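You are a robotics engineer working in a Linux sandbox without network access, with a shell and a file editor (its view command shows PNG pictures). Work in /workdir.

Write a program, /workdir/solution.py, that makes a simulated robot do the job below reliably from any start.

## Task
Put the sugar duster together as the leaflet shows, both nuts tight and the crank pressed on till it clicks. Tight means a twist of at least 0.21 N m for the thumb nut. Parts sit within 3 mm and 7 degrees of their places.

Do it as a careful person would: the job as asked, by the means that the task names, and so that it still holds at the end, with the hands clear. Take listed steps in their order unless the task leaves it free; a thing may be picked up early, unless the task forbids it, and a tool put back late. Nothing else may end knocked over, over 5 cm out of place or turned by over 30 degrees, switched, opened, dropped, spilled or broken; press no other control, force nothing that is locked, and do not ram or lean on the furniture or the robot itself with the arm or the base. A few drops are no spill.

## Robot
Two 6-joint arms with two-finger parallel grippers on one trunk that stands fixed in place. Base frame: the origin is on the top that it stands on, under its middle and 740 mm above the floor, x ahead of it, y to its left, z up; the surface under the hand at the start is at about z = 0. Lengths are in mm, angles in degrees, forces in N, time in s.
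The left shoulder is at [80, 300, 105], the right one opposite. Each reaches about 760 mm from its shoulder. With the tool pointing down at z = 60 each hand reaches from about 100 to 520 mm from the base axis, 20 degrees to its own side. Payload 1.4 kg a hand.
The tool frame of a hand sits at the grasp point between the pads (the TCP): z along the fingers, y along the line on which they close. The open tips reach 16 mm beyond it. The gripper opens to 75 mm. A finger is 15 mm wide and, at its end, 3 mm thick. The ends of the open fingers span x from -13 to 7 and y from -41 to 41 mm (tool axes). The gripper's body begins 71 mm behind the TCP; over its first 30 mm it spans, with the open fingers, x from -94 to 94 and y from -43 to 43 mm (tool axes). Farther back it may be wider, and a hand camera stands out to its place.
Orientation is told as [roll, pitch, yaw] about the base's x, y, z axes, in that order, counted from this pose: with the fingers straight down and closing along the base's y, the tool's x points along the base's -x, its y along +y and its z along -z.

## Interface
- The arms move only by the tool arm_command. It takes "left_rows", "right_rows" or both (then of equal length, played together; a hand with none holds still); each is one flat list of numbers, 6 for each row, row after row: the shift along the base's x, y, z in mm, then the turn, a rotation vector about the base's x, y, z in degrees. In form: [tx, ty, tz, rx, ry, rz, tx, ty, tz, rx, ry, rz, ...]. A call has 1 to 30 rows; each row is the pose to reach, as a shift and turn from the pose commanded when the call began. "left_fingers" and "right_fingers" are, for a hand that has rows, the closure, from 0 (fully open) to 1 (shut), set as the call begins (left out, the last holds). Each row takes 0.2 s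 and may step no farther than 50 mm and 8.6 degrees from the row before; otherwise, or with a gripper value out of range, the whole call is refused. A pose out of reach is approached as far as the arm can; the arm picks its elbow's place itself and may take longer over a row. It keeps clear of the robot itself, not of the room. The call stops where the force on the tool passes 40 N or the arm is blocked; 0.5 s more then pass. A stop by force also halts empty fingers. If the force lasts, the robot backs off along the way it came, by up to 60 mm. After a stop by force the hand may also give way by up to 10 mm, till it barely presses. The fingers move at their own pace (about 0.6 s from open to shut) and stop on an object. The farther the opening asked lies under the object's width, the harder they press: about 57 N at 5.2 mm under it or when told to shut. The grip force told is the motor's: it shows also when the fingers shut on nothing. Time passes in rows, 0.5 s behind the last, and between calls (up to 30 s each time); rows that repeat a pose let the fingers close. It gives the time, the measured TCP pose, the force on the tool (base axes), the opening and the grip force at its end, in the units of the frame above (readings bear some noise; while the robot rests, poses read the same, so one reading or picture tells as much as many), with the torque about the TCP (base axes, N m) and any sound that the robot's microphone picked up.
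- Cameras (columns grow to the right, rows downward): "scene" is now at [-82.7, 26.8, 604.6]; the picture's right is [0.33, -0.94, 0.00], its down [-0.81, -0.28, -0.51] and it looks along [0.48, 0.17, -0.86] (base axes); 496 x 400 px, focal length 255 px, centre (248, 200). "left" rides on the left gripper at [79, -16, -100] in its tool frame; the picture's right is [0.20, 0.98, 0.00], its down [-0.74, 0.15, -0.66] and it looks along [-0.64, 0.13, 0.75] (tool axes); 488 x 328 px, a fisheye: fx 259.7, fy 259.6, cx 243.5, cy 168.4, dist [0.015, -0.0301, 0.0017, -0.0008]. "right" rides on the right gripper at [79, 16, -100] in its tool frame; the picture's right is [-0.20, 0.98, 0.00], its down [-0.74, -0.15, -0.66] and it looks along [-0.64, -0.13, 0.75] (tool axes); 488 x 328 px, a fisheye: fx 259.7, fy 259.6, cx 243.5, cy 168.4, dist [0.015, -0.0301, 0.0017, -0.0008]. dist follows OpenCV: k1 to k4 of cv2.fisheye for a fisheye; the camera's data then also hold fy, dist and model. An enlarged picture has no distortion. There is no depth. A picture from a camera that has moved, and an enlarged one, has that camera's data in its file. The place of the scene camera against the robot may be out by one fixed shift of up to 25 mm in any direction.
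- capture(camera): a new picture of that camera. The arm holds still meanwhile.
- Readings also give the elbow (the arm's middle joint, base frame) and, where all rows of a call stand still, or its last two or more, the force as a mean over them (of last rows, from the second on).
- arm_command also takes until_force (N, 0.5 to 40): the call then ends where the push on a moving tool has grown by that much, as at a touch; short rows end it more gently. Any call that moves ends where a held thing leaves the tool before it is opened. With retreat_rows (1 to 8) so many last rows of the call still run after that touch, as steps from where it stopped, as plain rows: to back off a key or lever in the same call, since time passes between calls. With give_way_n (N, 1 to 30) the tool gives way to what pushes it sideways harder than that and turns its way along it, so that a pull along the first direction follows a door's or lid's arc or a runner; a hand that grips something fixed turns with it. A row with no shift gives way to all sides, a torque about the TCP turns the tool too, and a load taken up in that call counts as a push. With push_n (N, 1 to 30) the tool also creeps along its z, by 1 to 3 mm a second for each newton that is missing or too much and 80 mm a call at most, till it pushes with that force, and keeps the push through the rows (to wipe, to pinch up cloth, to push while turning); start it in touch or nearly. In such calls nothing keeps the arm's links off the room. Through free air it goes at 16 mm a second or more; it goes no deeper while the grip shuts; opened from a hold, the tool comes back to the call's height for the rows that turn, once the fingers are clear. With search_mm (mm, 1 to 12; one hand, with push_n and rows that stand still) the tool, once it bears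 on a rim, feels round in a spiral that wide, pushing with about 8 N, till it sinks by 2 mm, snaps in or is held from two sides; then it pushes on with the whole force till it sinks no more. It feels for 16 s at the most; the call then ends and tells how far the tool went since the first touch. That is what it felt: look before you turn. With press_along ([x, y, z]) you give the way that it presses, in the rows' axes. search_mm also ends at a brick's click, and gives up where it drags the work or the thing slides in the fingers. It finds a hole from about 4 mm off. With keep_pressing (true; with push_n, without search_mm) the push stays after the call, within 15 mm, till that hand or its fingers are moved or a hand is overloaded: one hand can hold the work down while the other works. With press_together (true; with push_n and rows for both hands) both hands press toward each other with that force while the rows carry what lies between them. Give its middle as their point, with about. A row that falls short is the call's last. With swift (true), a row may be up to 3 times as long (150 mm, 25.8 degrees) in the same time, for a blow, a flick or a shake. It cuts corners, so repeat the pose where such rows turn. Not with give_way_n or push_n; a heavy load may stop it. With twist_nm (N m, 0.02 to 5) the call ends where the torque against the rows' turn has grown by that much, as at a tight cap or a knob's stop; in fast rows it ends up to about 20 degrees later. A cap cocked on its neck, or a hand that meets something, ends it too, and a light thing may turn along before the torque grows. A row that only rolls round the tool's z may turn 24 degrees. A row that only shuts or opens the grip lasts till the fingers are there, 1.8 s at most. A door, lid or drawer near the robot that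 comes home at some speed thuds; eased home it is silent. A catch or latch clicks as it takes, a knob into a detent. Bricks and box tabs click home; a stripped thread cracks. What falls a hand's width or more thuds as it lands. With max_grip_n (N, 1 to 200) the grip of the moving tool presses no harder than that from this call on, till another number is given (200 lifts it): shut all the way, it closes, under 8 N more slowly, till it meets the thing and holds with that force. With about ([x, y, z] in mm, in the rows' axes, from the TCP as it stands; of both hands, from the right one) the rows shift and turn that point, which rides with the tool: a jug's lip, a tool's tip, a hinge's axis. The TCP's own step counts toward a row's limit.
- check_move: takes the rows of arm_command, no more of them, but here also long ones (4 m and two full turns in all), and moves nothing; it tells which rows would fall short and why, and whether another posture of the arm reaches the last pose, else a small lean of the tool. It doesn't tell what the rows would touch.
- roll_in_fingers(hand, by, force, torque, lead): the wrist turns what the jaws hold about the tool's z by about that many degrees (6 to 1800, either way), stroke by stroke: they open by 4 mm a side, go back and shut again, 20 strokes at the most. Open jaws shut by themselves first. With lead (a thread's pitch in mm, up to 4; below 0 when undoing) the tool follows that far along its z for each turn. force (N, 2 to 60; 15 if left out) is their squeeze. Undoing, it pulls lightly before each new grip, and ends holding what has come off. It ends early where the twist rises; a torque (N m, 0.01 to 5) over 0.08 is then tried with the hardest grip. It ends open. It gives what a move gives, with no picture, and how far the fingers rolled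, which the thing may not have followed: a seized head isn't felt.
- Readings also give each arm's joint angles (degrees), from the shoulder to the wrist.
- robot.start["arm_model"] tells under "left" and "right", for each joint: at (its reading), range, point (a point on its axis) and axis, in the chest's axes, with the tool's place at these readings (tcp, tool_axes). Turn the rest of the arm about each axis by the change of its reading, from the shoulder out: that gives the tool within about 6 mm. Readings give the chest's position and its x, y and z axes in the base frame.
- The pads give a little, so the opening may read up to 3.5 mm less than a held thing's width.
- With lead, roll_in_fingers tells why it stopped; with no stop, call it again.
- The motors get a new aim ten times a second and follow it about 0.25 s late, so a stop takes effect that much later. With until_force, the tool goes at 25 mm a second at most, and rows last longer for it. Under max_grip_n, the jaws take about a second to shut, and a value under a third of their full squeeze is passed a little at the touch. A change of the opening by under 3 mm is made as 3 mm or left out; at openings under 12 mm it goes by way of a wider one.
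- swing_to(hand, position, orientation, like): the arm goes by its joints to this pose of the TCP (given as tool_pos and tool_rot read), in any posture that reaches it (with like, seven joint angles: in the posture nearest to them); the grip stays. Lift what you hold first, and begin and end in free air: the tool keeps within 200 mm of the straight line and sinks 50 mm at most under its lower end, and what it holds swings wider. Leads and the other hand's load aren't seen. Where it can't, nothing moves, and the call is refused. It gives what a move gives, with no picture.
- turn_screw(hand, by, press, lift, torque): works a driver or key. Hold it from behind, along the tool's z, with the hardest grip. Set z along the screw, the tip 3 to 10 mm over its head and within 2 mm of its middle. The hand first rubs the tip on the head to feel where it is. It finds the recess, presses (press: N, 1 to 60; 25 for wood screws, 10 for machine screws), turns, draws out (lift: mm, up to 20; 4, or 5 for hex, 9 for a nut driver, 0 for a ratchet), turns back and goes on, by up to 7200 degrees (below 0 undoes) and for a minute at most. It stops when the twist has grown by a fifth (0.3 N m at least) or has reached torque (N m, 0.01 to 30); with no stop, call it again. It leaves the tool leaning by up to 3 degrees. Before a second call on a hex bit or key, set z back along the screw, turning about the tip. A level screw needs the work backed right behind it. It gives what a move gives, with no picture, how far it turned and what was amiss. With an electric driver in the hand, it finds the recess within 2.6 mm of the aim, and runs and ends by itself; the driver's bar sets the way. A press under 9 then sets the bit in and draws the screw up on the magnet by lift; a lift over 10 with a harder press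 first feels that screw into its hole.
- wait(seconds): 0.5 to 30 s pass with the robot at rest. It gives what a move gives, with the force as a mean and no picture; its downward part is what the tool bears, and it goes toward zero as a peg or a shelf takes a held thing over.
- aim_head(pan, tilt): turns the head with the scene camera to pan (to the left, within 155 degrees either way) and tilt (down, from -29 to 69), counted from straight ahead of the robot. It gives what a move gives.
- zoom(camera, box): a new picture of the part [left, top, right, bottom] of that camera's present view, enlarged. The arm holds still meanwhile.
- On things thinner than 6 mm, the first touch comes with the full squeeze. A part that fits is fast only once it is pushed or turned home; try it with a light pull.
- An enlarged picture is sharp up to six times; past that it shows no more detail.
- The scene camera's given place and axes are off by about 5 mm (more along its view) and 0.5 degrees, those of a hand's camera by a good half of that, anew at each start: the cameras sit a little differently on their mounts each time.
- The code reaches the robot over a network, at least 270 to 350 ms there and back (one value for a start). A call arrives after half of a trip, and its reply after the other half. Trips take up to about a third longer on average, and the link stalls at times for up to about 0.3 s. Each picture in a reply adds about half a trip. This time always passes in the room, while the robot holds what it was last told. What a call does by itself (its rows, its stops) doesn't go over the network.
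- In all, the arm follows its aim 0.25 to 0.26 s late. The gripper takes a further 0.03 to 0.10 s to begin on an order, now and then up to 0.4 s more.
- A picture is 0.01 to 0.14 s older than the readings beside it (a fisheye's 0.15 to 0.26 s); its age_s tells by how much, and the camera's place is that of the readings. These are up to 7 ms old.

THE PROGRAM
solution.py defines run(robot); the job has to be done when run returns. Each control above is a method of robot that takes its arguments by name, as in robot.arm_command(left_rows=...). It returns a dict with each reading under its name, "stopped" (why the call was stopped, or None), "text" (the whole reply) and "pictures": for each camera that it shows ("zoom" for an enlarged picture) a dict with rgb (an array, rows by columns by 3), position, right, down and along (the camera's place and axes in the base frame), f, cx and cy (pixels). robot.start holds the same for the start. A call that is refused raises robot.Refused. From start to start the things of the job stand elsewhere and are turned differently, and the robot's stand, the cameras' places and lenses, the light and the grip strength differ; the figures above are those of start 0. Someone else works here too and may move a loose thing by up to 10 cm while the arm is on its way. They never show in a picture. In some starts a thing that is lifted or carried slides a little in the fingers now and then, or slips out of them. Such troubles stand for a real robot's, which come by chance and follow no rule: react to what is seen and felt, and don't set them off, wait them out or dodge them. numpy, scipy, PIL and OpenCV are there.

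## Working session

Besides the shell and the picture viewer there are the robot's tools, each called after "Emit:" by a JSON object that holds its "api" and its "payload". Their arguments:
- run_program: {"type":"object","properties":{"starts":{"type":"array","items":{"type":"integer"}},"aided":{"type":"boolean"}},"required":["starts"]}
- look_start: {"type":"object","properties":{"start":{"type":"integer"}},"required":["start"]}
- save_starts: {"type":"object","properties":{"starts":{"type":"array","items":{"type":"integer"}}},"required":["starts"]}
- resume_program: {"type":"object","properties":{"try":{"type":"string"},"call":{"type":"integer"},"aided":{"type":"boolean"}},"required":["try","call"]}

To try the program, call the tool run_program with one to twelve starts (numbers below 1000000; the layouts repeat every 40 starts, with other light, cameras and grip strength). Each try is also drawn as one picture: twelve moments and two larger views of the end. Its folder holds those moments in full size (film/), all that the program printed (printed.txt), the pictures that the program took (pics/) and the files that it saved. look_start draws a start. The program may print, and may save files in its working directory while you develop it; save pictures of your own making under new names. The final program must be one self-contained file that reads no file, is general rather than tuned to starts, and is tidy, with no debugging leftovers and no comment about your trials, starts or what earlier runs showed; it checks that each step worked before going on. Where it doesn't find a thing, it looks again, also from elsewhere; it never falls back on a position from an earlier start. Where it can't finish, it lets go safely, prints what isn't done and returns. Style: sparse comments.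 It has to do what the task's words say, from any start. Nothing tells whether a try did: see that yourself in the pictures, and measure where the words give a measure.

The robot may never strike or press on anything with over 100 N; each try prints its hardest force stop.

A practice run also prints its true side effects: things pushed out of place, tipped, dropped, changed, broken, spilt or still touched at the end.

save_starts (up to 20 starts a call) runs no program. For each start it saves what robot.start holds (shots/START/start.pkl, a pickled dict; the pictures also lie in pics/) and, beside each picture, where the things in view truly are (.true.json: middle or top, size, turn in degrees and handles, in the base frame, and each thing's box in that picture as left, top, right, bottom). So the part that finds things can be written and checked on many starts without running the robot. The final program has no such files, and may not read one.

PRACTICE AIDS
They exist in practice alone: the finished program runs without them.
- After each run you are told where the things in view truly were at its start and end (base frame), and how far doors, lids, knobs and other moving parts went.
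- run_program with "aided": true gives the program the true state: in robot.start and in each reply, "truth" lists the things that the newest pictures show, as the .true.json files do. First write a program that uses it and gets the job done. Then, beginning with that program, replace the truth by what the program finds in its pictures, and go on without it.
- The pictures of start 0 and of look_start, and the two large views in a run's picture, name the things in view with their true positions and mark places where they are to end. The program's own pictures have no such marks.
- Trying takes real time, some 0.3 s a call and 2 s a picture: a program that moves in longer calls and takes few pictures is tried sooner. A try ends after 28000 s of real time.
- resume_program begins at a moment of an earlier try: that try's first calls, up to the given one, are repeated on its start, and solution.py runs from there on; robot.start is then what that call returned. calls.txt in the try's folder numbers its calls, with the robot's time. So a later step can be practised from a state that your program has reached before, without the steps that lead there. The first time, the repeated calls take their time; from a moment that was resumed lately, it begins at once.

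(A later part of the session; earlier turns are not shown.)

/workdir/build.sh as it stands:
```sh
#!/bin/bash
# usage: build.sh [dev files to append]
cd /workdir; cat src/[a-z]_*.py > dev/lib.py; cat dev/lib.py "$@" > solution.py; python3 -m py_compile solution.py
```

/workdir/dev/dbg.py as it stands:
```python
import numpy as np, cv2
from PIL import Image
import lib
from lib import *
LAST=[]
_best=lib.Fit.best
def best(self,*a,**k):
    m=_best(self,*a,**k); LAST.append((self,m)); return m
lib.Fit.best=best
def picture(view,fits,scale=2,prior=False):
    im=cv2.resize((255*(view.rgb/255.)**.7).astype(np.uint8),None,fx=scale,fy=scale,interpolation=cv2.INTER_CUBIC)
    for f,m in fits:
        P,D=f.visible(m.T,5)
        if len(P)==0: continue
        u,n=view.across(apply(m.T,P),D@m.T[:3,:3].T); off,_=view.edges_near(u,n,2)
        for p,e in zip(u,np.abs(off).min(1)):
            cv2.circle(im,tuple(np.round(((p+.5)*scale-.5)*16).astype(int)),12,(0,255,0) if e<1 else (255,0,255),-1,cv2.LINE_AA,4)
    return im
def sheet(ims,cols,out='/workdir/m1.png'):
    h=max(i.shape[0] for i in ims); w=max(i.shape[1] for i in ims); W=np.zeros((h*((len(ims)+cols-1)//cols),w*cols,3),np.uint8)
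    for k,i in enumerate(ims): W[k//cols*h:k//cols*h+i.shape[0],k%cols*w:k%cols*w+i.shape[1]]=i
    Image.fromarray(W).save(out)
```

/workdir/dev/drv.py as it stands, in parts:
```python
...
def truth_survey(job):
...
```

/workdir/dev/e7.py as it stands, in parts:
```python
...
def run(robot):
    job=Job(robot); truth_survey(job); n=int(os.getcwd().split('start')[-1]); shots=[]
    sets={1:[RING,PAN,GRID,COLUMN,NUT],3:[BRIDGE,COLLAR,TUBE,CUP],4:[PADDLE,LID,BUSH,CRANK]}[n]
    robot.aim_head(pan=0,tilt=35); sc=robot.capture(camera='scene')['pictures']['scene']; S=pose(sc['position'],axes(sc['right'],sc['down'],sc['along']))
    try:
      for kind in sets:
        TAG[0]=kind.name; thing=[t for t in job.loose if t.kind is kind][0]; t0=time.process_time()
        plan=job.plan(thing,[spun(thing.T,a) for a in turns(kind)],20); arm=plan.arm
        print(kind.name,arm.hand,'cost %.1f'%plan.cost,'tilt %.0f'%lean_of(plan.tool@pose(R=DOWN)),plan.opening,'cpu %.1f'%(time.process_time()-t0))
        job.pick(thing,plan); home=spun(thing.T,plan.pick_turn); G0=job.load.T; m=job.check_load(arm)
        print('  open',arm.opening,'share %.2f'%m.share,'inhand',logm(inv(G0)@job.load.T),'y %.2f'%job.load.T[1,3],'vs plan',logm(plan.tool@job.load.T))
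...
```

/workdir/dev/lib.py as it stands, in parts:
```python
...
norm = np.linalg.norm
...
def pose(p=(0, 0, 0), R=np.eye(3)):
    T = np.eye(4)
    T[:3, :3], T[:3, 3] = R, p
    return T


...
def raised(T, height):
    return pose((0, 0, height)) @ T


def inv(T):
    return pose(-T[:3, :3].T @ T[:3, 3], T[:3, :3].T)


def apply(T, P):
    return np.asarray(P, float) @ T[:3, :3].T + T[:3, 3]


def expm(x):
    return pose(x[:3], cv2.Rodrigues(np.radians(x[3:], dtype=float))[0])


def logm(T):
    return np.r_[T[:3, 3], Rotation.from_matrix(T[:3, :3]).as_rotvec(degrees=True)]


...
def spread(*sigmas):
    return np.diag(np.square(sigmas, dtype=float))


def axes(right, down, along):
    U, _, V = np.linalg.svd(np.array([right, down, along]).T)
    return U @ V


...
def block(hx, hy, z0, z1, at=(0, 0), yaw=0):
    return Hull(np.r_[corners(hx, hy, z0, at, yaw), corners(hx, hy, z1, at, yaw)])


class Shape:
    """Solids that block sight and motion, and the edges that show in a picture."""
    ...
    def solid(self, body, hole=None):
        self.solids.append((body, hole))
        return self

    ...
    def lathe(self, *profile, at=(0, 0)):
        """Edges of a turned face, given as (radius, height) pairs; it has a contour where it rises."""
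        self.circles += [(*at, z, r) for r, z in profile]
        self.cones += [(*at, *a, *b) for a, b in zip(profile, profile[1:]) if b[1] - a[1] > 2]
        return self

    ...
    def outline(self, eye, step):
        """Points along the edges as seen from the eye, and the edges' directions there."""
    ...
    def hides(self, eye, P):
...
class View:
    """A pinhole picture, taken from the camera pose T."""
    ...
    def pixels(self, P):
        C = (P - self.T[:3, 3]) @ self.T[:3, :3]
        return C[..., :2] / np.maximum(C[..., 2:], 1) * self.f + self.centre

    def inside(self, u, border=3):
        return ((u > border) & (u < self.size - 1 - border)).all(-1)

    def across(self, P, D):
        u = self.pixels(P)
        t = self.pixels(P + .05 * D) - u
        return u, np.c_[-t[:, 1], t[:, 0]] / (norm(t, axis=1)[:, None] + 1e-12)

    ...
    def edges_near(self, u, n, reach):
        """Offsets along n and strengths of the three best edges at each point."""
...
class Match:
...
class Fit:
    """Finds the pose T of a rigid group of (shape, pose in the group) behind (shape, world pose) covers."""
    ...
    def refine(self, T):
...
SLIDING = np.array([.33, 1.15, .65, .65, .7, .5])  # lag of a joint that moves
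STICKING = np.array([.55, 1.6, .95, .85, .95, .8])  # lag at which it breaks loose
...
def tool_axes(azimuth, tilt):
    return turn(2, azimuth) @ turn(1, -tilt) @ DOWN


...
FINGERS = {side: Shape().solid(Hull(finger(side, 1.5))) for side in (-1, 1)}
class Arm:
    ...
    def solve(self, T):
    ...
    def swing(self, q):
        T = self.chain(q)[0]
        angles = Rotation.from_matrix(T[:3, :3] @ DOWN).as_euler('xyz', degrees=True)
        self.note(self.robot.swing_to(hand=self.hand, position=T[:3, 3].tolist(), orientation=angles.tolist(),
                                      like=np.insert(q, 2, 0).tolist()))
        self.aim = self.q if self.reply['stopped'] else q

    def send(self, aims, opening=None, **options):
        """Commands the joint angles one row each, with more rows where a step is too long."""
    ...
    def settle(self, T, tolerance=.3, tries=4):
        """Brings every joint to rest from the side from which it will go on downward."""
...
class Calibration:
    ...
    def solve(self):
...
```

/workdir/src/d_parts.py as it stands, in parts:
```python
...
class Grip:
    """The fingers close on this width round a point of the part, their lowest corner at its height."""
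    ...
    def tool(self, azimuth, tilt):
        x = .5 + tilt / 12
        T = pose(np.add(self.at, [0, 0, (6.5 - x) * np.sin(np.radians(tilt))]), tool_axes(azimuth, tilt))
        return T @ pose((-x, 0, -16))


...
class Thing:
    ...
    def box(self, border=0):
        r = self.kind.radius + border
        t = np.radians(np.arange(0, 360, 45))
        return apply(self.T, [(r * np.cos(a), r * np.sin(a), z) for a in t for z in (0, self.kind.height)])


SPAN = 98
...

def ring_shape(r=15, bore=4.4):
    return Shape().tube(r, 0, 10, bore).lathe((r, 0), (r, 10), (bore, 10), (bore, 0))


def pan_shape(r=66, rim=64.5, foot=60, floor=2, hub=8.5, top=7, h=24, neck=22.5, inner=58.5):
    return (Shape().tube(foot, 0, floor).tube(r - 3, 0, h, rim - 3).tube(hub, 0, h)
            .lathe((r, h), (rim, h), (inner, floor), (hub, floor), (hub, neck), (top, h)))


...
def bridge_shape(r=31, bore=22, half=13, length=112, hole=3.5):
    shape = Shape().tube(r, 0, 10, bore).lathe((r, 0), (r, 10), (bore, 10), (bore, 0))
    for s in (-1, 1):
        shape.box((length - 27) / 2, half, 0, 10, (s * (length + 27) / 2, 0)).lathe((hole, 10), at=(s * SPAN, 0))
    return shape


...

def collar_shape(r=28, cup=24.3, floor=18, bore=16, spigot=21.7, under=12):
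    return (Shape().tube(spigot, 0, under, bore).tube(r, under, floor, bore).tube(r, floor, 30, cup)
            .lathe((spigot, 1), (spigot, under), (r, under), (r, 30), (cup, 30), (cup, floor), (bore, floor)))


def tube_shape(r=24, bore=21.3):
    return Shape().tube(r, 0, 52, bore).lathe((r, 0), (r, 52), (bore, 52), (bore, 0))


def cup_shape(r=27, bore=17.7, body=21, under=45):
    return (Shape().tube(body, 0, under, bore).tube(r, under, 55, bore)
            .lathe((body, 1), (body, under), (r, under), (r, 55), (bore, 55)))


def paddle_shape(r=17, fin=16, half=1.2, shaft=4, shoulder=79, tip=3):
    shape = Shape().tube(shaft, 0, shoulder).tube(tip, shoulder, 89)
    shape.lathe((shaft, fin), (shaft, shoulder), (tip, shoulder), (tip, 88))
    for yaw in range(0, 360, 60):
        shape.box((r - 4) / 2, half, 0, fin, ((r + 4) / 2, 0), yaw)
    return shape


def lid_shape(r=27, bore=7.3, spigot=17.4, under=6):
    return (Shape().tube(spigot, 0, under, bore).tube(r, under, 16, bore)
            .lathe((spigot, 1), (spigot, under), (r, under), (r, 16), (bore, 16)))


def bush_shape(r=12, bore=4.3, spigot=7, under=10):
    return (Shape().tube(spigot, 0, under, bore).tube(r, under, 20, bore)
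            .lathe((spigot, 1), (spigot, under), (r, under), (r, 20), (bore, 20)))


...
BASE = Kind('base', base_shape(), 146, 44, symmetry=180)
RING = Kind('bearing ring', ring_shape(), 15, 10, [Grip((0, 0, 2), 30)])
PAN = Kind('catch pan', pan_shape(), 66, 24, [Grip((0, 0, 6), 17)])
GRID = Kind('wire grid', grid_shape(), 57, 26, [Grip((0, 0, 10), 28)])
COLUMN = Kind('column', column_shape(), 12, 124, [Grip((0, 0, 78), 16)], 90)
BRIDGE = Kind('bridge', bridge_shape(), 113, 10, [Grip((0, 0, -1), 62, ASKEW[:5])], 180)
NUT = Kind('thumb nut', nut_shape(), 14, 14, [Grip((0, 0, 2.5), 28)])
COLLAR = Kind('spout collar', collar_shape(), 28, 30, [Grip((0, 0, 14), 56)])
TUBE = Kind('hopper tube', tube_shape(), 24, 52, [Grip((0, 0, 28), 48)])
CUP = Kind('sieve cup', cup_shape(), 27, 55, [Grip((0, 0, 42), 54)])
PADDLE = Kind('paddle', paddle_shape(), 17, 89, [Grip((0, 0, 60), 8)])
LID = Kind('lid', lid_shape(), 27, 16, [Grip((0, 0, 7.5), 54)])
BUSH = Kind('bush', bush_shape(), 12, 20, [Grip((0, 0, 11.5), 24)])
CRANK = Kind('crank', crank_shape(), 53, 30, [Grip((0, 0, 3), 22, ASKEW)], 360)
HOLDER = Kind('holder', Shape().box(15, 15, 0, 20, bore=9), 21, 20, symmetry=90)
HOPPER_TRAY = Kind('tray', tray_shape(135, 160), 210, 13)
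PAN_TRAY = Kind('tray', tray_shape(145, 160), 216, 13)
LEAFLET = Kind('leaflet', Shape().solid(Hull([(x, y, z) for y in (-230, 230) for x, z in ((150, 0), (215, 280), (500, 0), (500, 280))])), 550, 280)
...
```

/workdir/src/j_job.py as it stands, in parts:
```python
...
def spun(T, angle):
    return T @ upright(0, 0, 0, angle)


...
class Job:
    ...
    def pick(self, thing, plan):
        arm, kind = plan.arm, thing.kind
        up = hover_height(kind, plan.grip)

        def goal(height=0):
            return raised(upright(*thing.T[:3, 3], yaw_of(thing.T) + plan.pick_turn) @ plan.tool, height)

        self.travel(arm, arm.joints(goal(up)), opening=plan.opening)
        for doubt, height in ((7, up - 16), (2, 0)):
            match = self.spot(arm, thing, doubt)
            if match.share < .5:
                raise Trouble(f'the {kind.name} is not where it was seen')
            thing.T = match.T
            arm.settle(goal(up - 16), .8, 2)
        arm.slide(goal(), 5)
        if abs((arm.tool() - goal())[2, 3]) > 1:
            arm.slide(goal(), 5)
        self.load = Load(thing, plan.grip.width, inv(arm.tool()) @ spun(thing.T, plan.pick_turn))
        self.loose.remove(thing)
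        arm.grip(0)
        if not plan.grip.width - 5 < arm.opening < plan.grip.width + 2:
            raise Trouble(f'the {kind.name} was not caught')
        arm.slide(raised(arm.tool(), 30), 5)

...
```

```bash
cd /workdir; sed -i 's/tray_shape(135, 160)/tray_shape(160, 135)/; s/tray_shape(145, 160)/tray_shape(160, 145)/' src/d_parts.py; ./build.sh; cd dev; cat >> dbg.py <<'E'
import pickle
np.set_printoptions(precision=2,suppress=True,linewidth=170)
def shape_of(n): return FINGERS[int(n[1:])] if n[0]=='F' and n[1] in '-1' else getattr(lib,n).shape
def load(run):
    L=pickle.load(open('/workdir/runs/%s/fits.pkl'%run,'rb'))
    for l in L: l['run']=run
    return L
def rebuild(l):
    v=View(l['pic'],l['cam']); return Fit(v,[(shape_of(n),S) for n,S in l['group'] if n],l['prior'],l['cov'],[(shape_of(n),S) for n,S in l['covers'] if n])
def show(L,cols=4,scale=1,refit=False):
    ims=[];last=None
    for l in L:
        f=rebuild(l); m=f.best() if refit else Match(l['T'],l['share'],l['count']); txt='%s %.2f/%d'%(l['group'][0][0],m.share,m.count)
        if last is not None and last is l['pic']['rgb']: fits.append((f,m)); ims.pop(); label+=' '+txt
        else: fits=[(f,m)]; label=l['tag']+' '+txt
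        im=picture(f.view,fits,scale); cv2.putText(im,label,(3,14),0,.45,(0,0,0),3); cv2.putText(im,label,(3,14),0,.45,(255,255,0),1); ims.append(im); last=l['pic']['rgb']
    sheet(ims,cols)
E
cat > t18.py <<'E'
from dbg import *
L=[]
for r in ('011_start1','011_start3','011_start4'):
    A=[l for l in load(r) if l['tag']]
    for tag in dict.fromkeys(l['tag'] for l in A): B=[l for l in A if l['tag']==tag]; L+=B[1:3] if tag in('bearing ring','paddle','bridge') else B[2:3] or B[1:2]
show(L,4)
ims=[]
for r in ('011_start1','011_start3','011_start4'):
    for s in pickle.load(open('../runs/%s/shots.pkl'%r,'rb')): ims.append((255*(s[1]['rgb']/255.)**.6).astype(np.uint8))
sheet([cv2.resize(i,None,fx=.75,fy=.75,interpolation=cv2.INTER_AREA) for i in ims],5,'../m2.png')
E
python3 t18.py
```

```text
(no output)
```

View /workdir/m1.png

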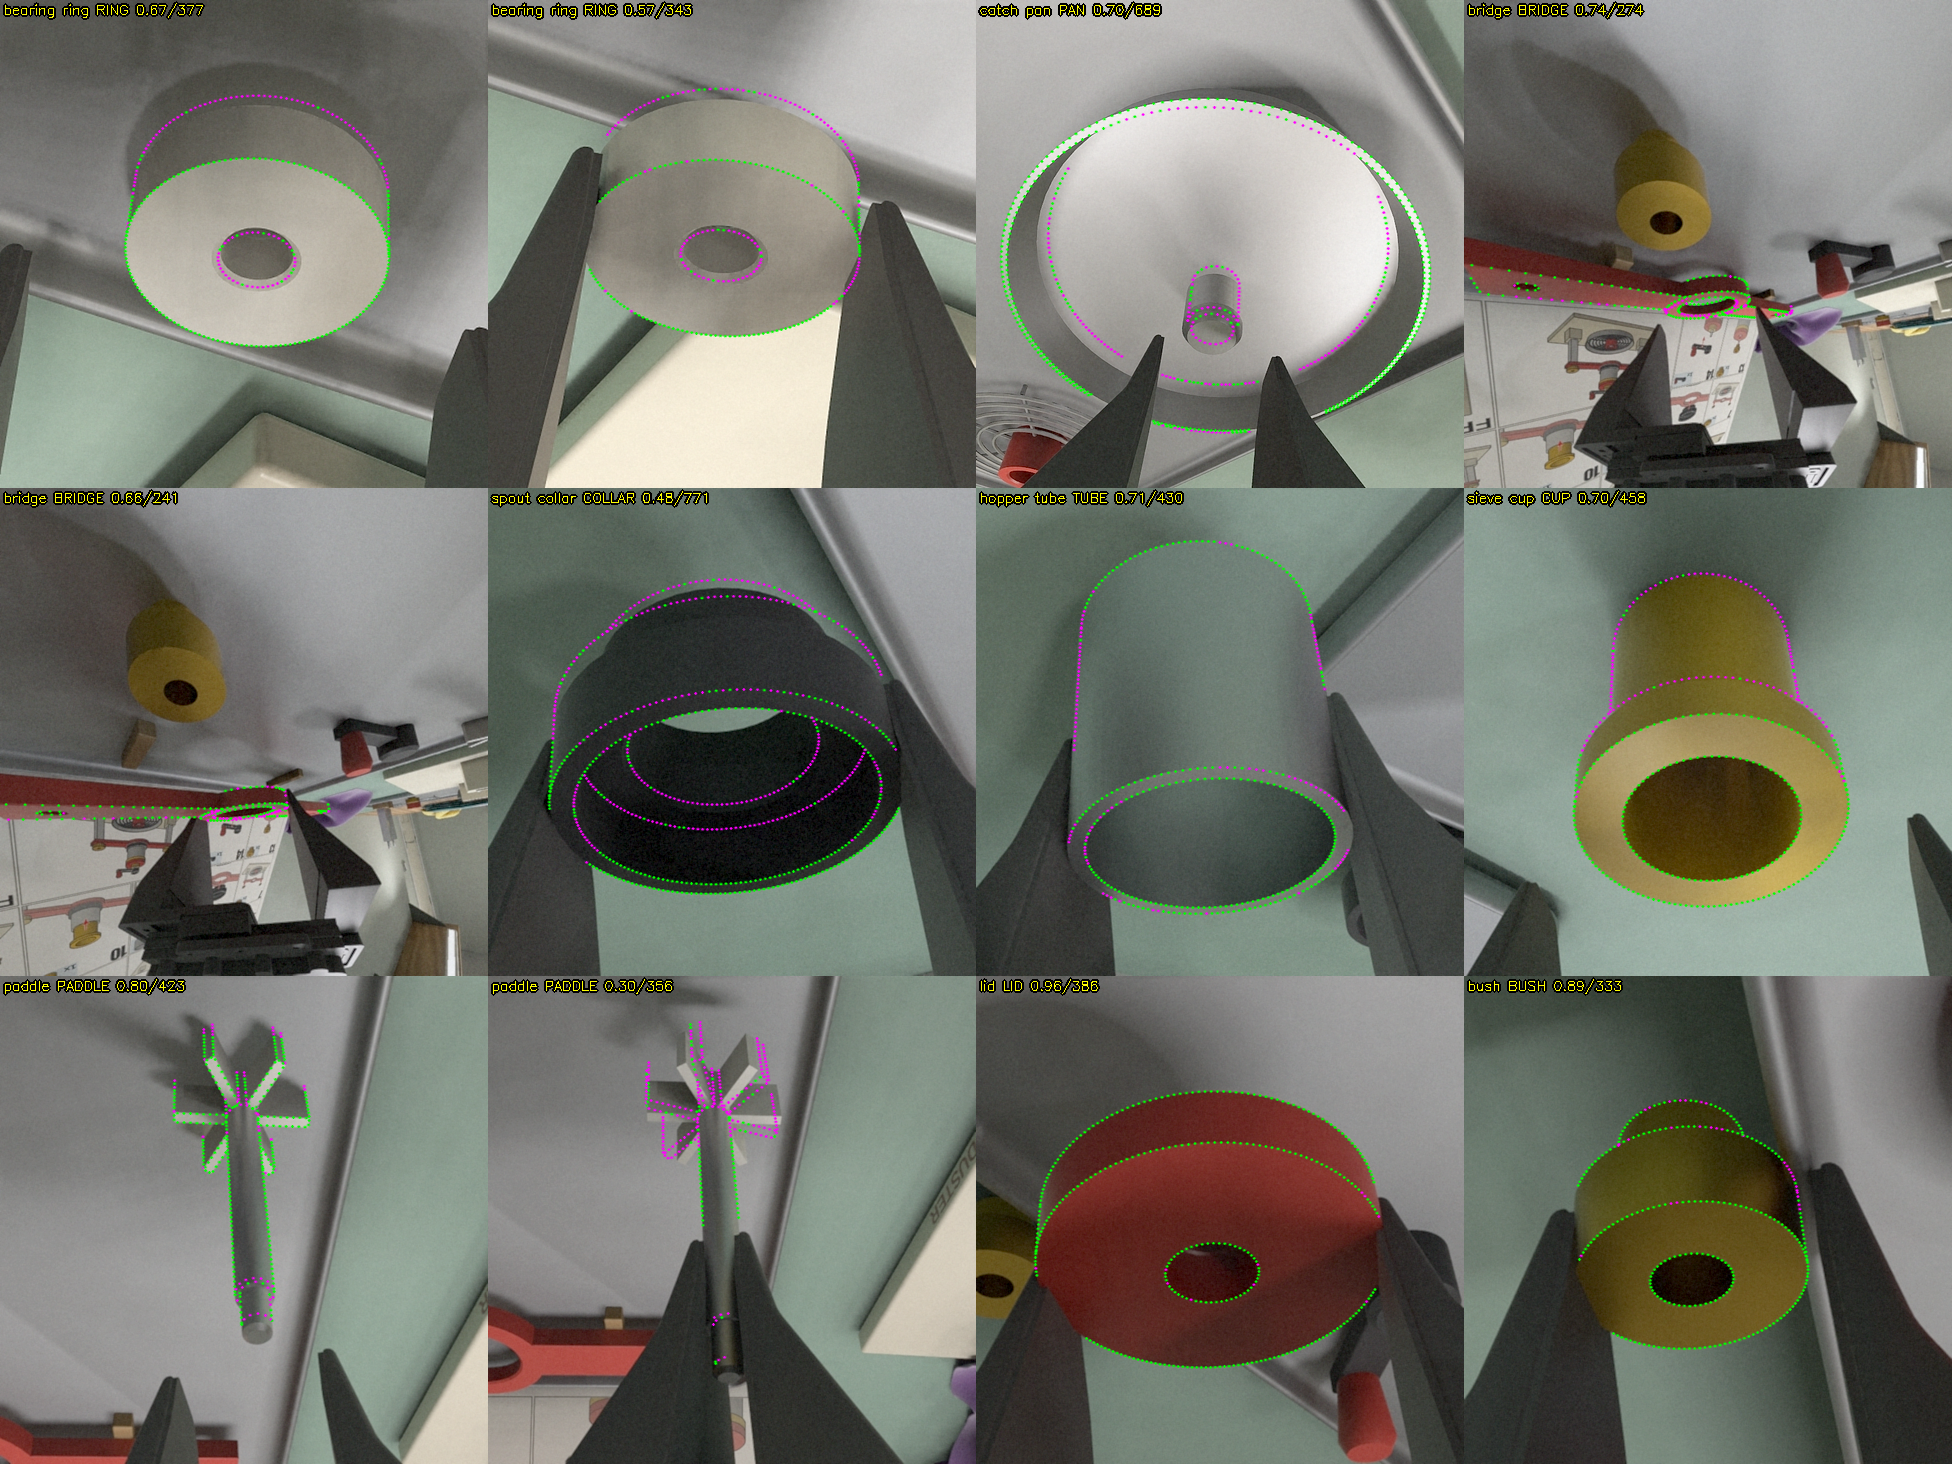

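View /workdir/m2.png

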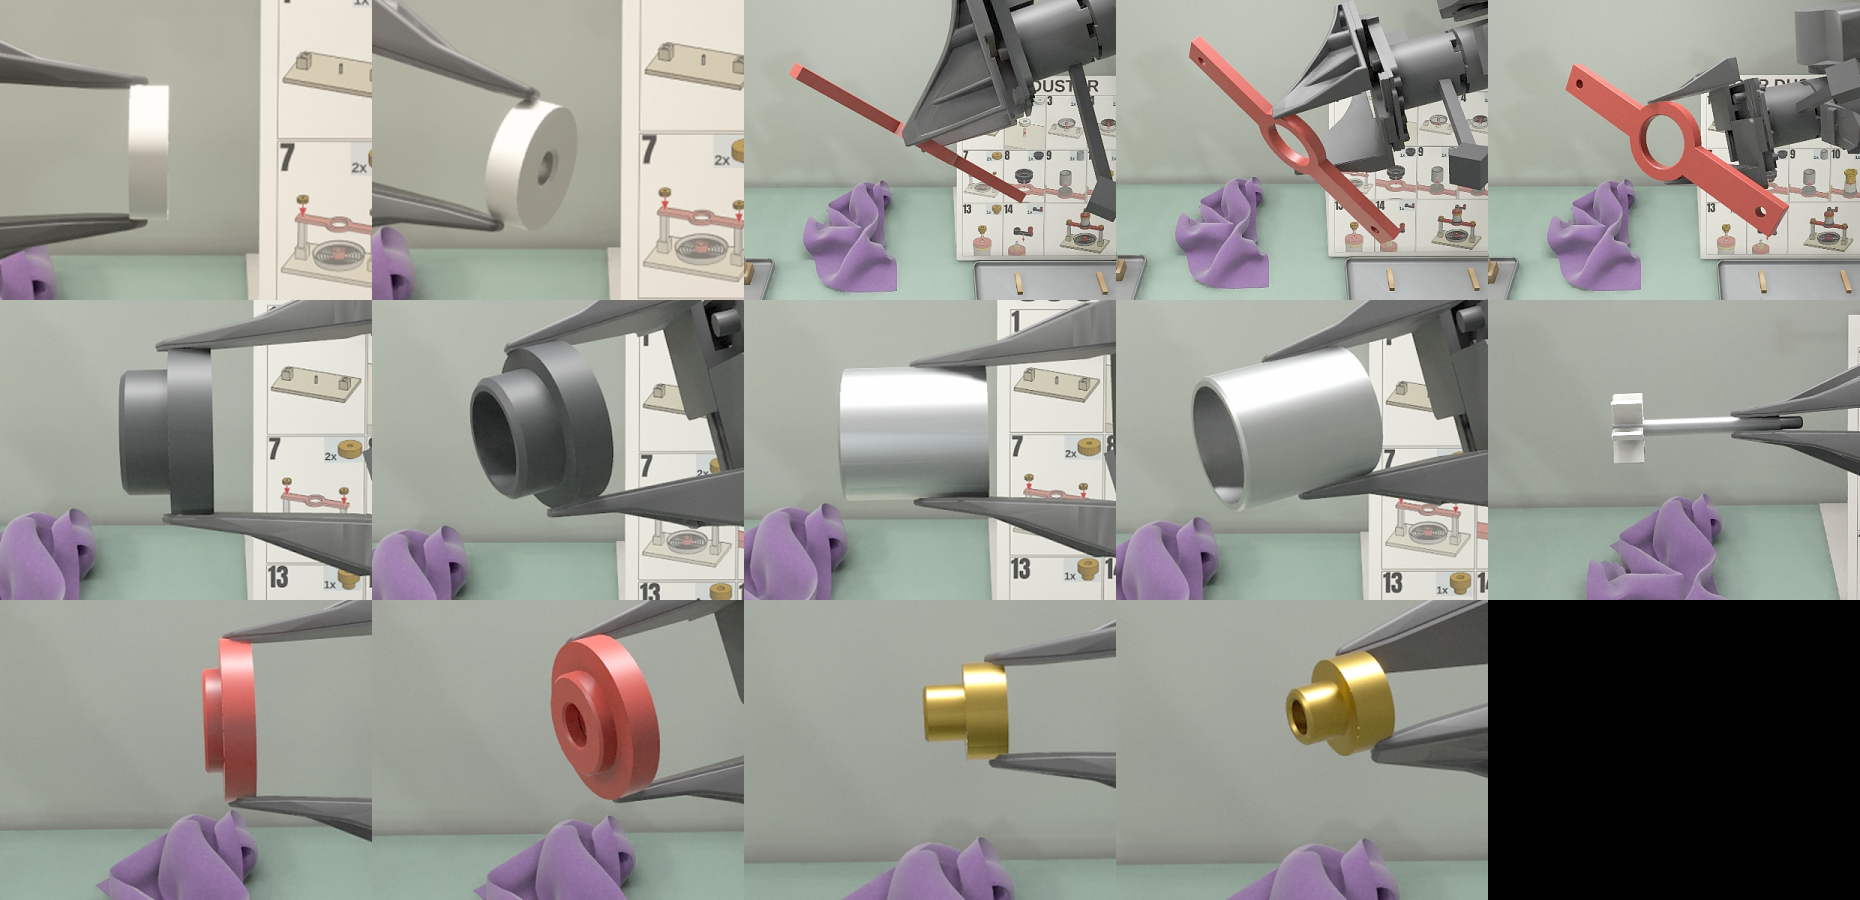

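```bash
cd /workdir/dev; cat > geo2.py <<'E'
from dbg import *
import inspect
def scene_obs(run,name):
    out=[]
    for n,z,W,F0,F1 in pickle.load(open('/workdir/runs/%s/shots.pkl'%run,'rb')):
        if n==name: out.append(dict(view=View(z,pose(z['position'],axes(z['right'],z['down'],z['along']))),T=W,T0=W,cov=spread(14,14,14,1,1,1),covers=[],hand=[(FINGERS[-1],inv(W)@F0),(FINGERS[1],inv(W)@F1)]))
    return out
def hand_obs(L,kind,sig=8):
    out=[]
    for l in L:
        if l['group'][0][0]==kind and len(l['group'])==1:
            f=rebuild(l); out.append(dict(view=f.view,T=l['T'],T0=l['prior'],cov=np.diag(np.maximum(np.diag(l['cov']),[sig**2]*3+[0,0,0])),covers=f.covers))
    return out
def geofit(factory,free,obs,rounds=6,draw=None,**fixed):
    par={k:v.default for k,v in inspect.signature(factory).parameters.items()}; par.update(fixed); free=free.split()
    for rd in range(rounds):
        sh=factory(**par); A=np.eye(len(free))*.3; b=np.zeros(len(free)); hits=[]; ims=[]
        reach,sig=((10,5),(7,3),(5,2),(4,1.2),(3,.8),(3,.8))[min(rd*6//rounds,5)]
        for o in obs:
            v=o['view']; mk=lambda:Fit(v,[(sh,pose())],o['T0'],o['cov'],o['covers']+([(s,o['T']@S) for s,S in o.get('hand',[])] if rd else []))
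            f=mk(); m=f.best(.9) if rd in(0,2) else f.refine(o['T']); T=o['T']=m.T; hits.append(m.share)
            if rd==rounds-1: ims.append(picture(v,[(f,m)],1))
            if m.share<.3: continue
            eye=apply(inv(T),v.T[:3,3]); step=4*norm(eye)/v.f; P,D=sh.outline(eye,step); W=apply(T,P); ok=v.inside(v.pixels(W))&~sh.hides(eye,P)
            for s,S in f.covers: ok&=~s.hides(apply(inv(S),v.T[:3,3]),apply(inv(S),W))
            u,n=v.across(W[ok],D[ok]@T[:3,:3].T); off,st=v.edges_near(u,n,reach); Wt=np.minimum(st/6,1)/(1+(off/sig)**2)**2; e=off[np.arange(len(u)),Wt.argmax(1)]; w=Wt.max(1)
            G=[]
            for k in free:
                for d in (1e-4,-1e-4):
                    Q=factory(**{**par,k:par[k]+d}).outline(eye,step)[0]
                    if len(Q)==len(P): break
                G.append(((v.pixels(apply(T,Q[ok]))-u)*n).sum(1)/d if len(Q)==len(P) else 0*e)
            G=np.array(G).T; J=np.array([((v.pixels(apply(T@expm(1e-3*x),P[ok]))-u)*n).sum(1)/1e-3 for x in np.eye(6)]).T
            Hi=np.linalg.inv((J.T*w)@J+5*f.weight); GJ=(G.T*w)@J
            A+=(G.T*w)@G-GJ@Hi@GJ.T; b+=(G.T*w)@e-GJ@Hi@((J.T*w)@e+5*f.weight@logm(inv(T)@f.prior))
        for k,x in zip(free,np.linalg.solve(A,b)): par[k]+=float(x)
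    print(factory.__name__,np.array(hits),{k:round(par[k],2) for k in free},'dz',np.array([(o['T']-o['T0'])[2,3] for o in obs]))
    if draw is not None: draw+=ims
    return par
E
cat > t19.py <<'E'
from geo2 import *
L1,L3,L4=[load('011_start%d'%k) for k in (1,3,4)]; ims=[]
def ring(r=17,bore=4.4,lip=5.4,h=10,c=1): return Shape().tube(r,0,h,bore).lathe((r,0),(r,h),(lip,h),(bore,h-c)).lathe((bore,c),(lip,0))
geofit(ring,'r bore lip c',hand_obs(L1,'RING',14)+scene_obs('011_start1','bearing ring'),draw=ims)
def pan(r=66,rim=64.5,floor=2,hub=10,top=8,h=24,neck=22,hh=24,inner=64):
    return Shape().tube(r,0,floor).tube(r,0,h,rim).tube(hub,0,neck).lathe((r,0),(r,h),(rim,h),(inner,floor),(hub,floor),(hub,neck),(top,hh))
geofit(pan,'rim floor hub top neck hh inner',hand_obs(L1,'PAN'),draw=ims)
def collar(r=28,cup=24.3,bore=16,spigot=21,under=16,c=1.5,cz=1.5,floor=20):
    return Shape().tube(spigot,cz,under,bore).tube(r,under,floor,bore).tube(r,floor,30,cup).lathe((bore,0),(spigot-c,0),(spigot,cz),(spigot,under),(r,under),(r,30),(cup,30),(cup,floor),(bore,floor))
geofit(collar,'cup bore spigot under c cz floor',hand_obs(L3,'COLLAR')+scene_obs('011_start3','spout collar'),draw=ims)
def tube(r=24,bore=21.3,c=1,cz=1,h=52): return Shape().tube(r,cz,h,bore).lathe((bore,0),(r-c,0),(r,cz),(r,h),(bore,h))
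geofit(tube,'bore c cz h',hand_obs(L3,'TUBE')+scene_obs('011_start3','hopper tube'),draw=ims)
geofit(cup_shape,'bore body under',hand_obs(L3,'CUP'),draw=ims)
def lid(r=27,bore=7.3,spigot=17.4,under=6,c=1,cz=1,lip=8.3,h=16): return Shape().tube(spigot,cz,under,bore).tube(r,under,h,bore).lathe((lip,0),(spigot-c,0),(spigot,cz),(spigot,under),(r,under),(r,h),(bore,h))
geofit(lid,'bore spigot under c cz lip h',hand_obs(L4,'LID')+scene_obs('011_start4','lid'))
def bush(r=12,bore=4.3,spigot=7,under=10,c=.8,cz=.8,lip=5,h=20): return Shape().tube(spigot,cz,under,bore).tube(r,under,h,bore).lathe((lip,0),(spigot-c,0),(spigot,cz),(spigot,under),(r,under),(r,h),(bore,h))
geofit(bush,'bore spigot under c cz lip h',hand_obs(L4,'BUSH')+scene_obs('011_start4','bush'))
def paddle(r=17,fin=16,half=1.2,shaft=4,shoulder=81,tip=3,h=90):
    shape=Shape().tube(shaft,0,shoulder).tube(tip,shoulder,h).lathe((shaft,fin),(shaft,shoulder),(tip,shoulder),(tip,h))
    for yaw in range(0,360,60): shape.box((r-4)/2,half,0,fin,((r+4)/2,0),yaw)
    return shape
o=hand_obs(L4,'PADDLE')[:2]
for x in o: x['cov'][5,5]=9
geofit(paddle,'r fin half shoulder tip h',o,draw=ims)
geofit(bridge_shape,'r bore half hole',hand_obs(L3,'BRIDGE')+scene_obs('011_start3','bridge'),draw=ims)
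sheet([ims[i] for i in (2,6,7,10,12,18,21,len(ims)-1)],4)
E
python3 t19.py
```

```text
ring [0.92 0.91 0.9  0.86 0.81 0.93] {'r': 17.61, 'bore': 4.89, 'lip': 6.02, 'c': 1.11} dz [-12.07 -17.61 -15.88 -14.31  -8.04 -19.32]
pan [0.65 0.65] {'rim': 64.43, 'floor': 2.26, 'hub': 10.05, 'top': 9.59, 'neck': 23.05, 'hh': 26.21, 'inner': 63.74} dz [-2.96 -0.3 ]
collar [0.79 0.71 0.67 0.66 0.72 0.84] {'cup': 24.44, 'bore': 16.95, 'spigot': 21.0, 'under': 16.0, 'c': 1.92, 'cz': 1.99, 'floor': 19.1} dz [-1.11 -0.64 -0.18 -0.27 -2.01  1.58]
tube [0.94 0.97 0.96 0.95 0.8  0.84] {'bore': 20.99, 'c': 1.08, 'cz': 1.01, 'h': 51.94} dz [-0.6   0.43  0.5   0.77 -1.65  2.9 ]
cup_shape [0.94 0.93] {'bore': 17.7, 'body': 20.43, 'under': 46.0} dz [ 0.46 -0.05]
lid [0.94 0.96 0.98 0.97 0.77 0.85] {'bore': 7.42, 'spigot': 17.31, 'under': 6.03, 'c': 1.04, 'cz': 1.07, 'lip': 8.21, 'h': 16.02} dz [-0.68  0.21  1.18 -0.02  2.21  3.76]
bush [0.94 0.95 0.9  0.94 0.73 0.79] {'bore': 4.32, 'spigot': 6.96, 'under': 10.09, 'c': 0.68, 'cz': 0.84, 'lip': 5.04, 'h': 20.1} dz [-0.61  0.17 -0.24 -5.02 -0.78  6.26]
paddle [0.85 0.87] {'r': 16.96, 'fin': 14.32, 'half': 1.3, 'shoulder': 78.87, 'tip': 3.02, 'h': 88.91} dz [-1.77 -0.57]
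bridge_shape [0.78 0.77 0.66 0.68 0.89 0.86 0.86] {'r': 31.83, 'bore': 22.2, 'half': 12.98, 'hole': 3.89} dz [-1.32 -0.82 -0.15 -0.01  0.15  0.2   0.43]
```

View /workdir/m1.png

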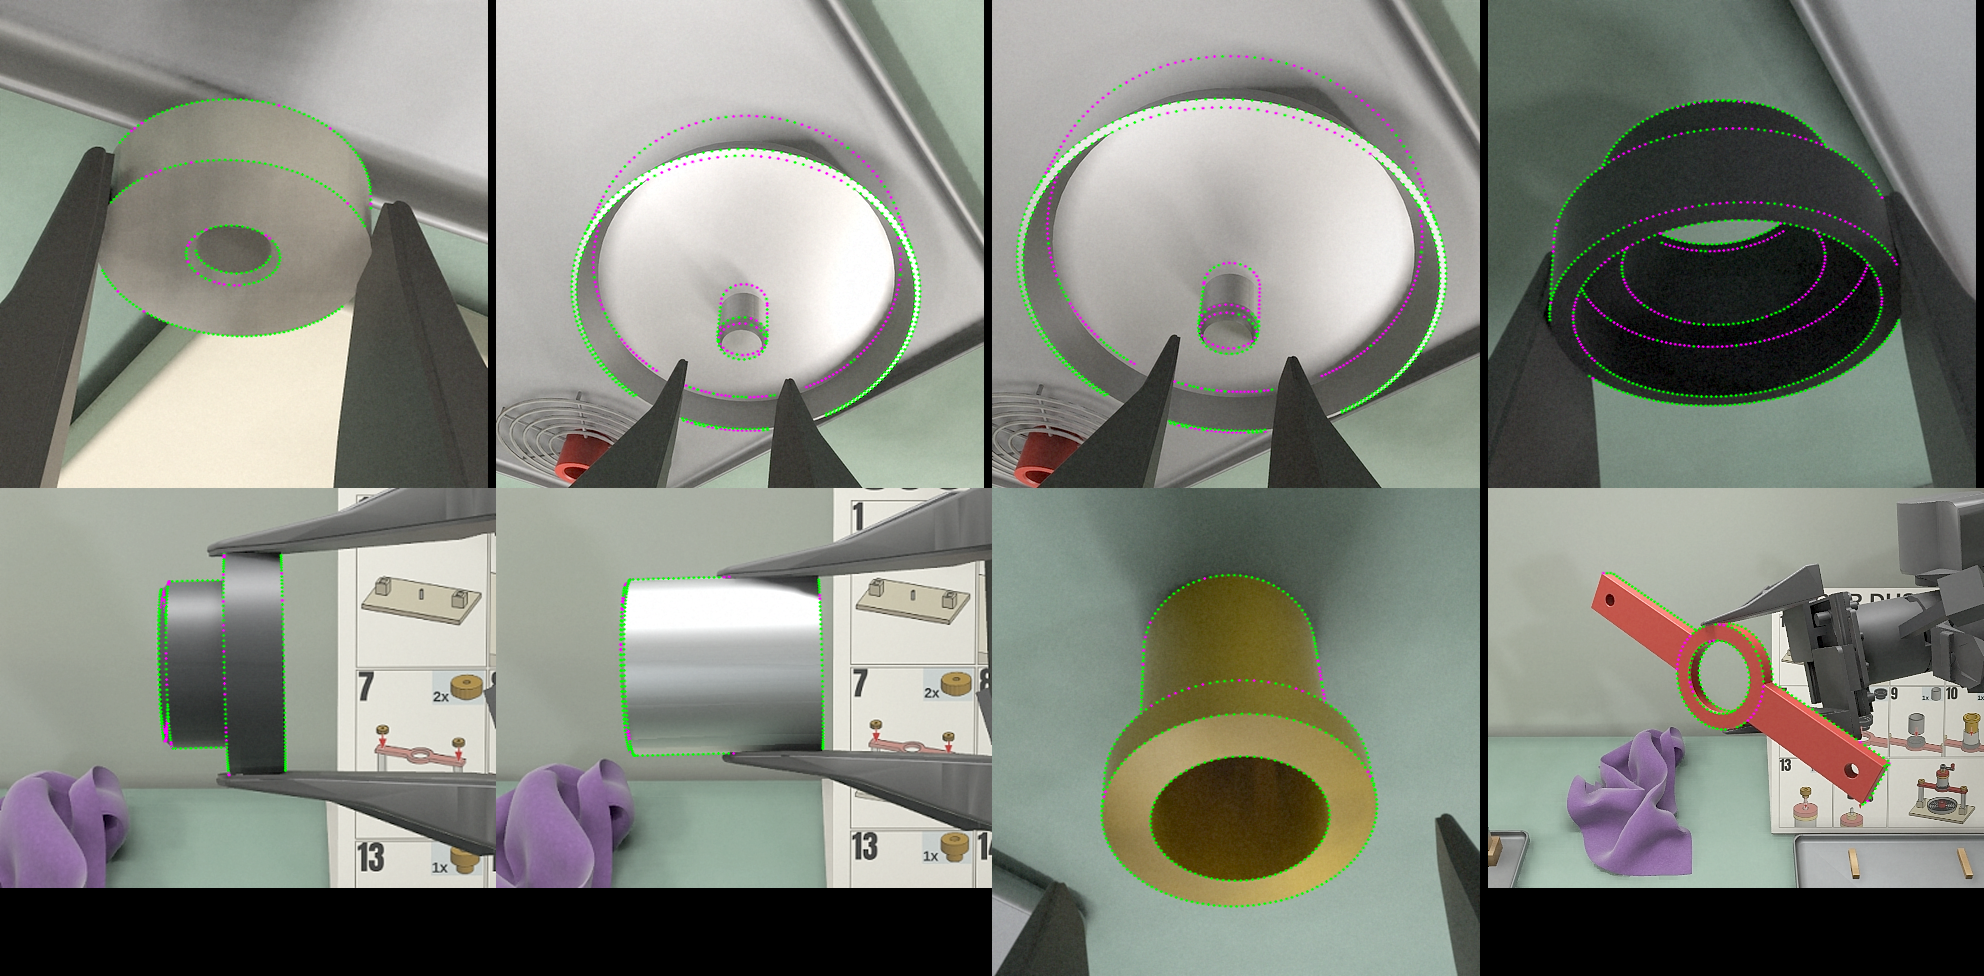

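```bash
cd /workdir/dev; grep -h -o '"bearing ring", "centre": [^}]*' ../shots/*/pics/000_scene.true.json | head -4; python3 - <<'E'
import json,glob
for f in glob.glob('/workdir/shots/*/pics/000_scene.true.json')[:8]:
    for t in json.load(open(f))['things']:
        if t['name']=='bearing ring': print(t['size'],t['foot_top_z'])
E
cat > t19.py <<'E'
from geo2 import *
L1,L3,L4=[load('011_start%d'%k) for k in (1,3,4)]; ims=[]
def ring(r=16,bore=4.4,lip=5.4,h=9,c=1): return Shape().tube(r,0,h,bore).lathe((r,0),(r,h),(lip,h),(bore,h-c)).lathe((bore,c),(lip,0))
geofit(ring,'h bore lip c',hand_obs(L1,'RING',14)+scene_obs('011_start1','bearing ring'))
def pan(r=66,rim=64.5,floor=3,hub=10,top=7.5,h=20,neck=22,hh=24,inner=60,foot=61.5):
    return Shape().tube(foot,0,floor).tube(foot,0,h,foot-1).tube(hub,0,neck).lathe((foot,0),(r,h),(rim,h),(inner,floor),(hub,floor),(hub,neck),(top,hh))
for h in (16,20):
  geofit(pan,'rim floor hub top neck h inner foot',hand_obs(L1,'PAN',4),draw=ims,h=h,rounds=12)
sheet(ims,4)
E
python3 t19.py
```

```text
"bearing ring", "centre": [272.0, 264.0, 9.0], "size": [32.0, 30.0, 9.0], "yaw": -169.0, "tilt": 0, "foot_top_z": [4.0, 13.0], "box": [176, 198, 186, 208]
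"bearing ring", "centre": [169.0, 368.0, 5.0], "size": [32.0, 30.0, 9.0], "yaw": -75.0, "tilt": 0, "foot_top_z": [0.0, 9.0], "box": [133, 224, 144, 235]
"bearing ring", "centre": [150.0, 548.0, 5.0], "size": [32.0, 30.0, 9.0], "yaw": 95.0, "tilt": 0, "foot_top_z": [0.0, 9.0], "box": [112, 181, 122, 190]
"bearing ring", "centre": [263.0, 39.0, 9.0], "size": [32.0, 30.0, 9.0], "yaw": -16.0, "tilt": 0, "foot_top_z": [4.0, 13.0], "box": [170, 206, 184, 219]
[32.0, 30.0, 9.0] [0.0, 9.0]
[32.0, 30.0, 9.0] [0.0, 9.0]
[32.0, 30.0, 9.0] [4.0, 13.0]
[32.0, 30.0, 9.0] [4.0, 13.0]
[32.0, 30.0, 9.0] [0.0, 9.0]
[32.0, 30.0, 9.0] [0.0, 9.0]
ring [0.93 0.91 0.9  0.86 0.83 0.94] {'h': 9.05, 'bore': 4.44, 'lip': 5.46, 'c': 1.0} dz [ 0.38 -5.88 -5.96 -4.51  9.28  3.83]
pan [0.82 0.8 ] {'rim': 64.42, 'floor': 7.35, 'hub': 9.96, 'top': 7.29, 'neck': 29.83, 'h': 23.37, 'inner': 60.45, 'foot': 59.93} dz [-2.37  0.27]
pan [0.87 0.86] {'rim': 64.43, 'floor': 3.92, 'hub': 9.94, 'top': 7.98, 'neck': 21.53, 'h': 20.02, 'inner': 60.65, 'foot': 61.0} dz [1.04 3.68]
```

View /workdir/m1.png

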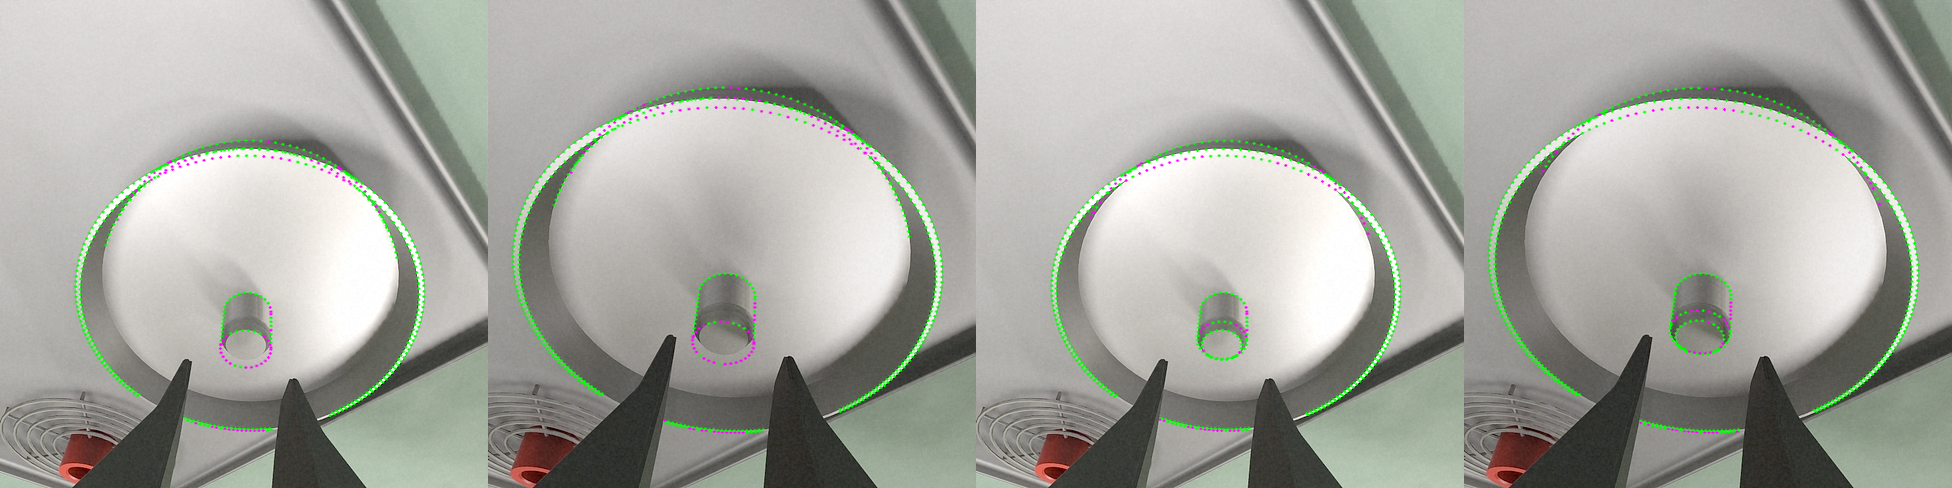

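```bash
cd /workdir/src; python3 - <<'E'
import re
s=open('d_parts.py').read()
def rep(name,new):
    global s
    s=re.sub(r'def %s\(.*?\n\n\n'%name,lambda m:new.strip()+'\n\n\n',s,count=1,flags=re.S)
rep('ring_shape','''def ring_shape():
    return Shape().tube(16, 0, 9, 5.45).lathe((16, 0), (16, 9), (5.45, 9), (4.45, 8))''')
rep('pan_shape','''def pan_shape(r=66, rim=64.4, foot=61, floor=4, hub=10, top=7.8, h=20, neck=21.6, inner=60.6):
    return (Shape().tube(foot, 0, floor).tube(64, 6, 14, 62.5).tube(r, 17, h, rim).tube(hub, 0, neck)
            .lathe((foot, 0), (r, h), (rim, h), (inner, floor), (hub, floor), (hub, neck), (top, 24)))''')
rep('bridge_shape','''def bridge_shape(r=31.9, bore=22.2, half=13, length=112, hole=3.9):
    shape = Shape().tube(r, 0, 10, bore).lathe((r, 0), (r, 10), (bore, 10), (bore, 0))
    for s in (-1, 1):
        shape.solid(block((length - 26) / 2, half, 0, 10, (s * (length + 26) / 2, 0))).lathe((hole, 10), at=(s * SPAN, 0))
        for z in (0, 10):
            edge = np.array([(s * x, y, z) for x, y in ((30, -half), (length, -half), (length, half), (30, half))])
            shape.lines += zip(edge, edge[1:])
    return shape''')
rep('collar_shape','''def collar_shape(cup=24.4, floor=19):
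    return (Shape().tube(21, 2, 16, 17).tube(28, 16, floor, 17).tube(28, floor, 30, cup)
            .lathe((19.1, 0), (21, 2), (21, 16), (28, 16), (28, 30), (cup, 30), (cup, floor), (17, floor)))''')
rep('tube_shape','''def tube_shape():
    return Shape().tube(24, 1, 52, 21).lathe((24, 1), (24, 52), (21, 52), (21, 0))''')
rep('cup_shape','''def cup_shape(bore=17.7, body=20.5, under=46, low=1):
    return (Shape().tube(body, low, under, bore).tube(27, under, 55, bore)
            .lathe((body, low), (body, under), (27, under), (27, 55), (bore, 55)))''')
rep('lid_shape','''def lid_shape():
    return (Shape().tube(17.3, 1, 6, 7.4).tube(27, 6, 16, 7.4)
            .lathe((17.3, 1), (17.3, 6), (27, 6), (27, 16), (7.4, 16)))''')
rep('bush_shape','''def bush_shape():
    return Shape().tube(7, .8, 10, 4.3).tube(12, 10, 20, 4.3).lathe((7, .8), (7, 10), (12, 10), (12, 20), (4.3, 20))''')
s=s.replace("fin=16, half=1.2","fin=14.2, half=1.3")
s=s.replace("ring_shape(), 15, 10, [Grip((0, 0, 2), 30)]","ring_shape(), 16, 9, [Grip((0, 0, 1.5), 32)]").replace("Grip((0, 0, 6), 17)","Grip((0, 0, 7), 20)").replace("Grip((0, 0, -1), 62,","Grip((0, 0, -1), 64,")
s=s.replace("[Grip((0, 0, 60), 8)])","[Grip((0, 0, 60), 8, (0, -15, 15, 30))], 60)")
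open('d_parts.py','w').write(s)
s=open('j_job.py').read()
s=s.replace("was not caught')","was not caught (opening {arm.opening})')")
open('j_job.py','w').write(s)
E
cd ..; python3 - <<'E'
s=open('dev/e7.py').read()
s=s.replace("job=Job(robot); truth_survey(job); n=int(os.getcwd().split('start')[-1]); shots=[]","job=Job(robot); n=int(os.getcwd().split('start')[-1]); shots=[]\n    if n>40: return study(job)\n    truth_survey(job)")
s=s.replace("sets={1:[RING,PAN,GRID,COLUMN,NUT],3:[BRIDGE,COLLAR,TUBE,CUP],4:[PADDLE,LID,BUSH,CRANK]}[n]","sets={1:[PAN,GRID],3:[NUT,COLUMN],4:[CRANK,CUP]}[n]")
s=s.replace("if match.share","if match.share")
s+='''
def study(job):
    arm=job.arms[0]; log=[]; d=spun(arm.root,-25)
    for tilt,z,r in ((15,110,330),(31,240,380)):
        T=d@pose((r,0,z),tool_axes(0,tilt)); q=arm.joints(T); arm.swing(q); arm.settle(T,0,2); way=arm.way.copy()
        for joints in ([3,4],[0,2]):
          m=np.zeros(6); m[joints]=1; arm.settle(T,0,1); rest=arm.q+arm.sag; aim=rest+m*SLIDING*way
          for name,extra,prof in (('step',.4,[0,0,1,1,1]),('ramp',.4,[0,0,.33,.67,1,1]),('big',1.2,[0,0,1,1,1]),('slow',.8,[0,0,.4,.6,.75,.85,.93,1,1])):
            back=rest-m*(STICKING+extra)*way; P=[]
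            for k in range(6):
                arm.send([back+(aim-back)*a for a in prof]); P.append(apply(inv(d),arm.tool()[:3,3])-[r,0,z])
            P=np.array(P); print(tilt,joints,name,'mean',P.mean(0),'std',P.std(0))
        for step,rows in ((5,1),(5,3),(3,1)):
          P=[]
          for k in range(3):
            arm.settle(raised(T,0),0,1); P.append([apply(inv(d),arm.tool()[:3,3])-[r,0,z]]); fr=arm.q+arm.sag
            for i in range(1,6):
                aims=[arm.joints(raised(T,-step*(i-1+(j+1)/rows)))+arm.sag+SLIDING*way for j in range(rows)]
                for a in aims: a[[0,4,5]]=fr[[0,4,5]]
                arm.send(aims+aims[-1:]); P[-1].append(apply(inv(d),arm.tool()[:3,3])-[r,0,z-step*i])
          P=np.array(P); print(tilt,step,rows,'radial',P[:,:,0].round(1).tolist(),'tang std',(P[:,:,1]-P[:,:1,1]).std().round(2),'z',P[0,:,2].round(1).tolist())
'''
open('dev/e7.py','w').write(s)
E
sed -i 's/if match.share < .5:/if match.share < .35:/' src/j_job.py; ./build.sh dev/drv.py dev/e7.py
```

```text
(no output)
```

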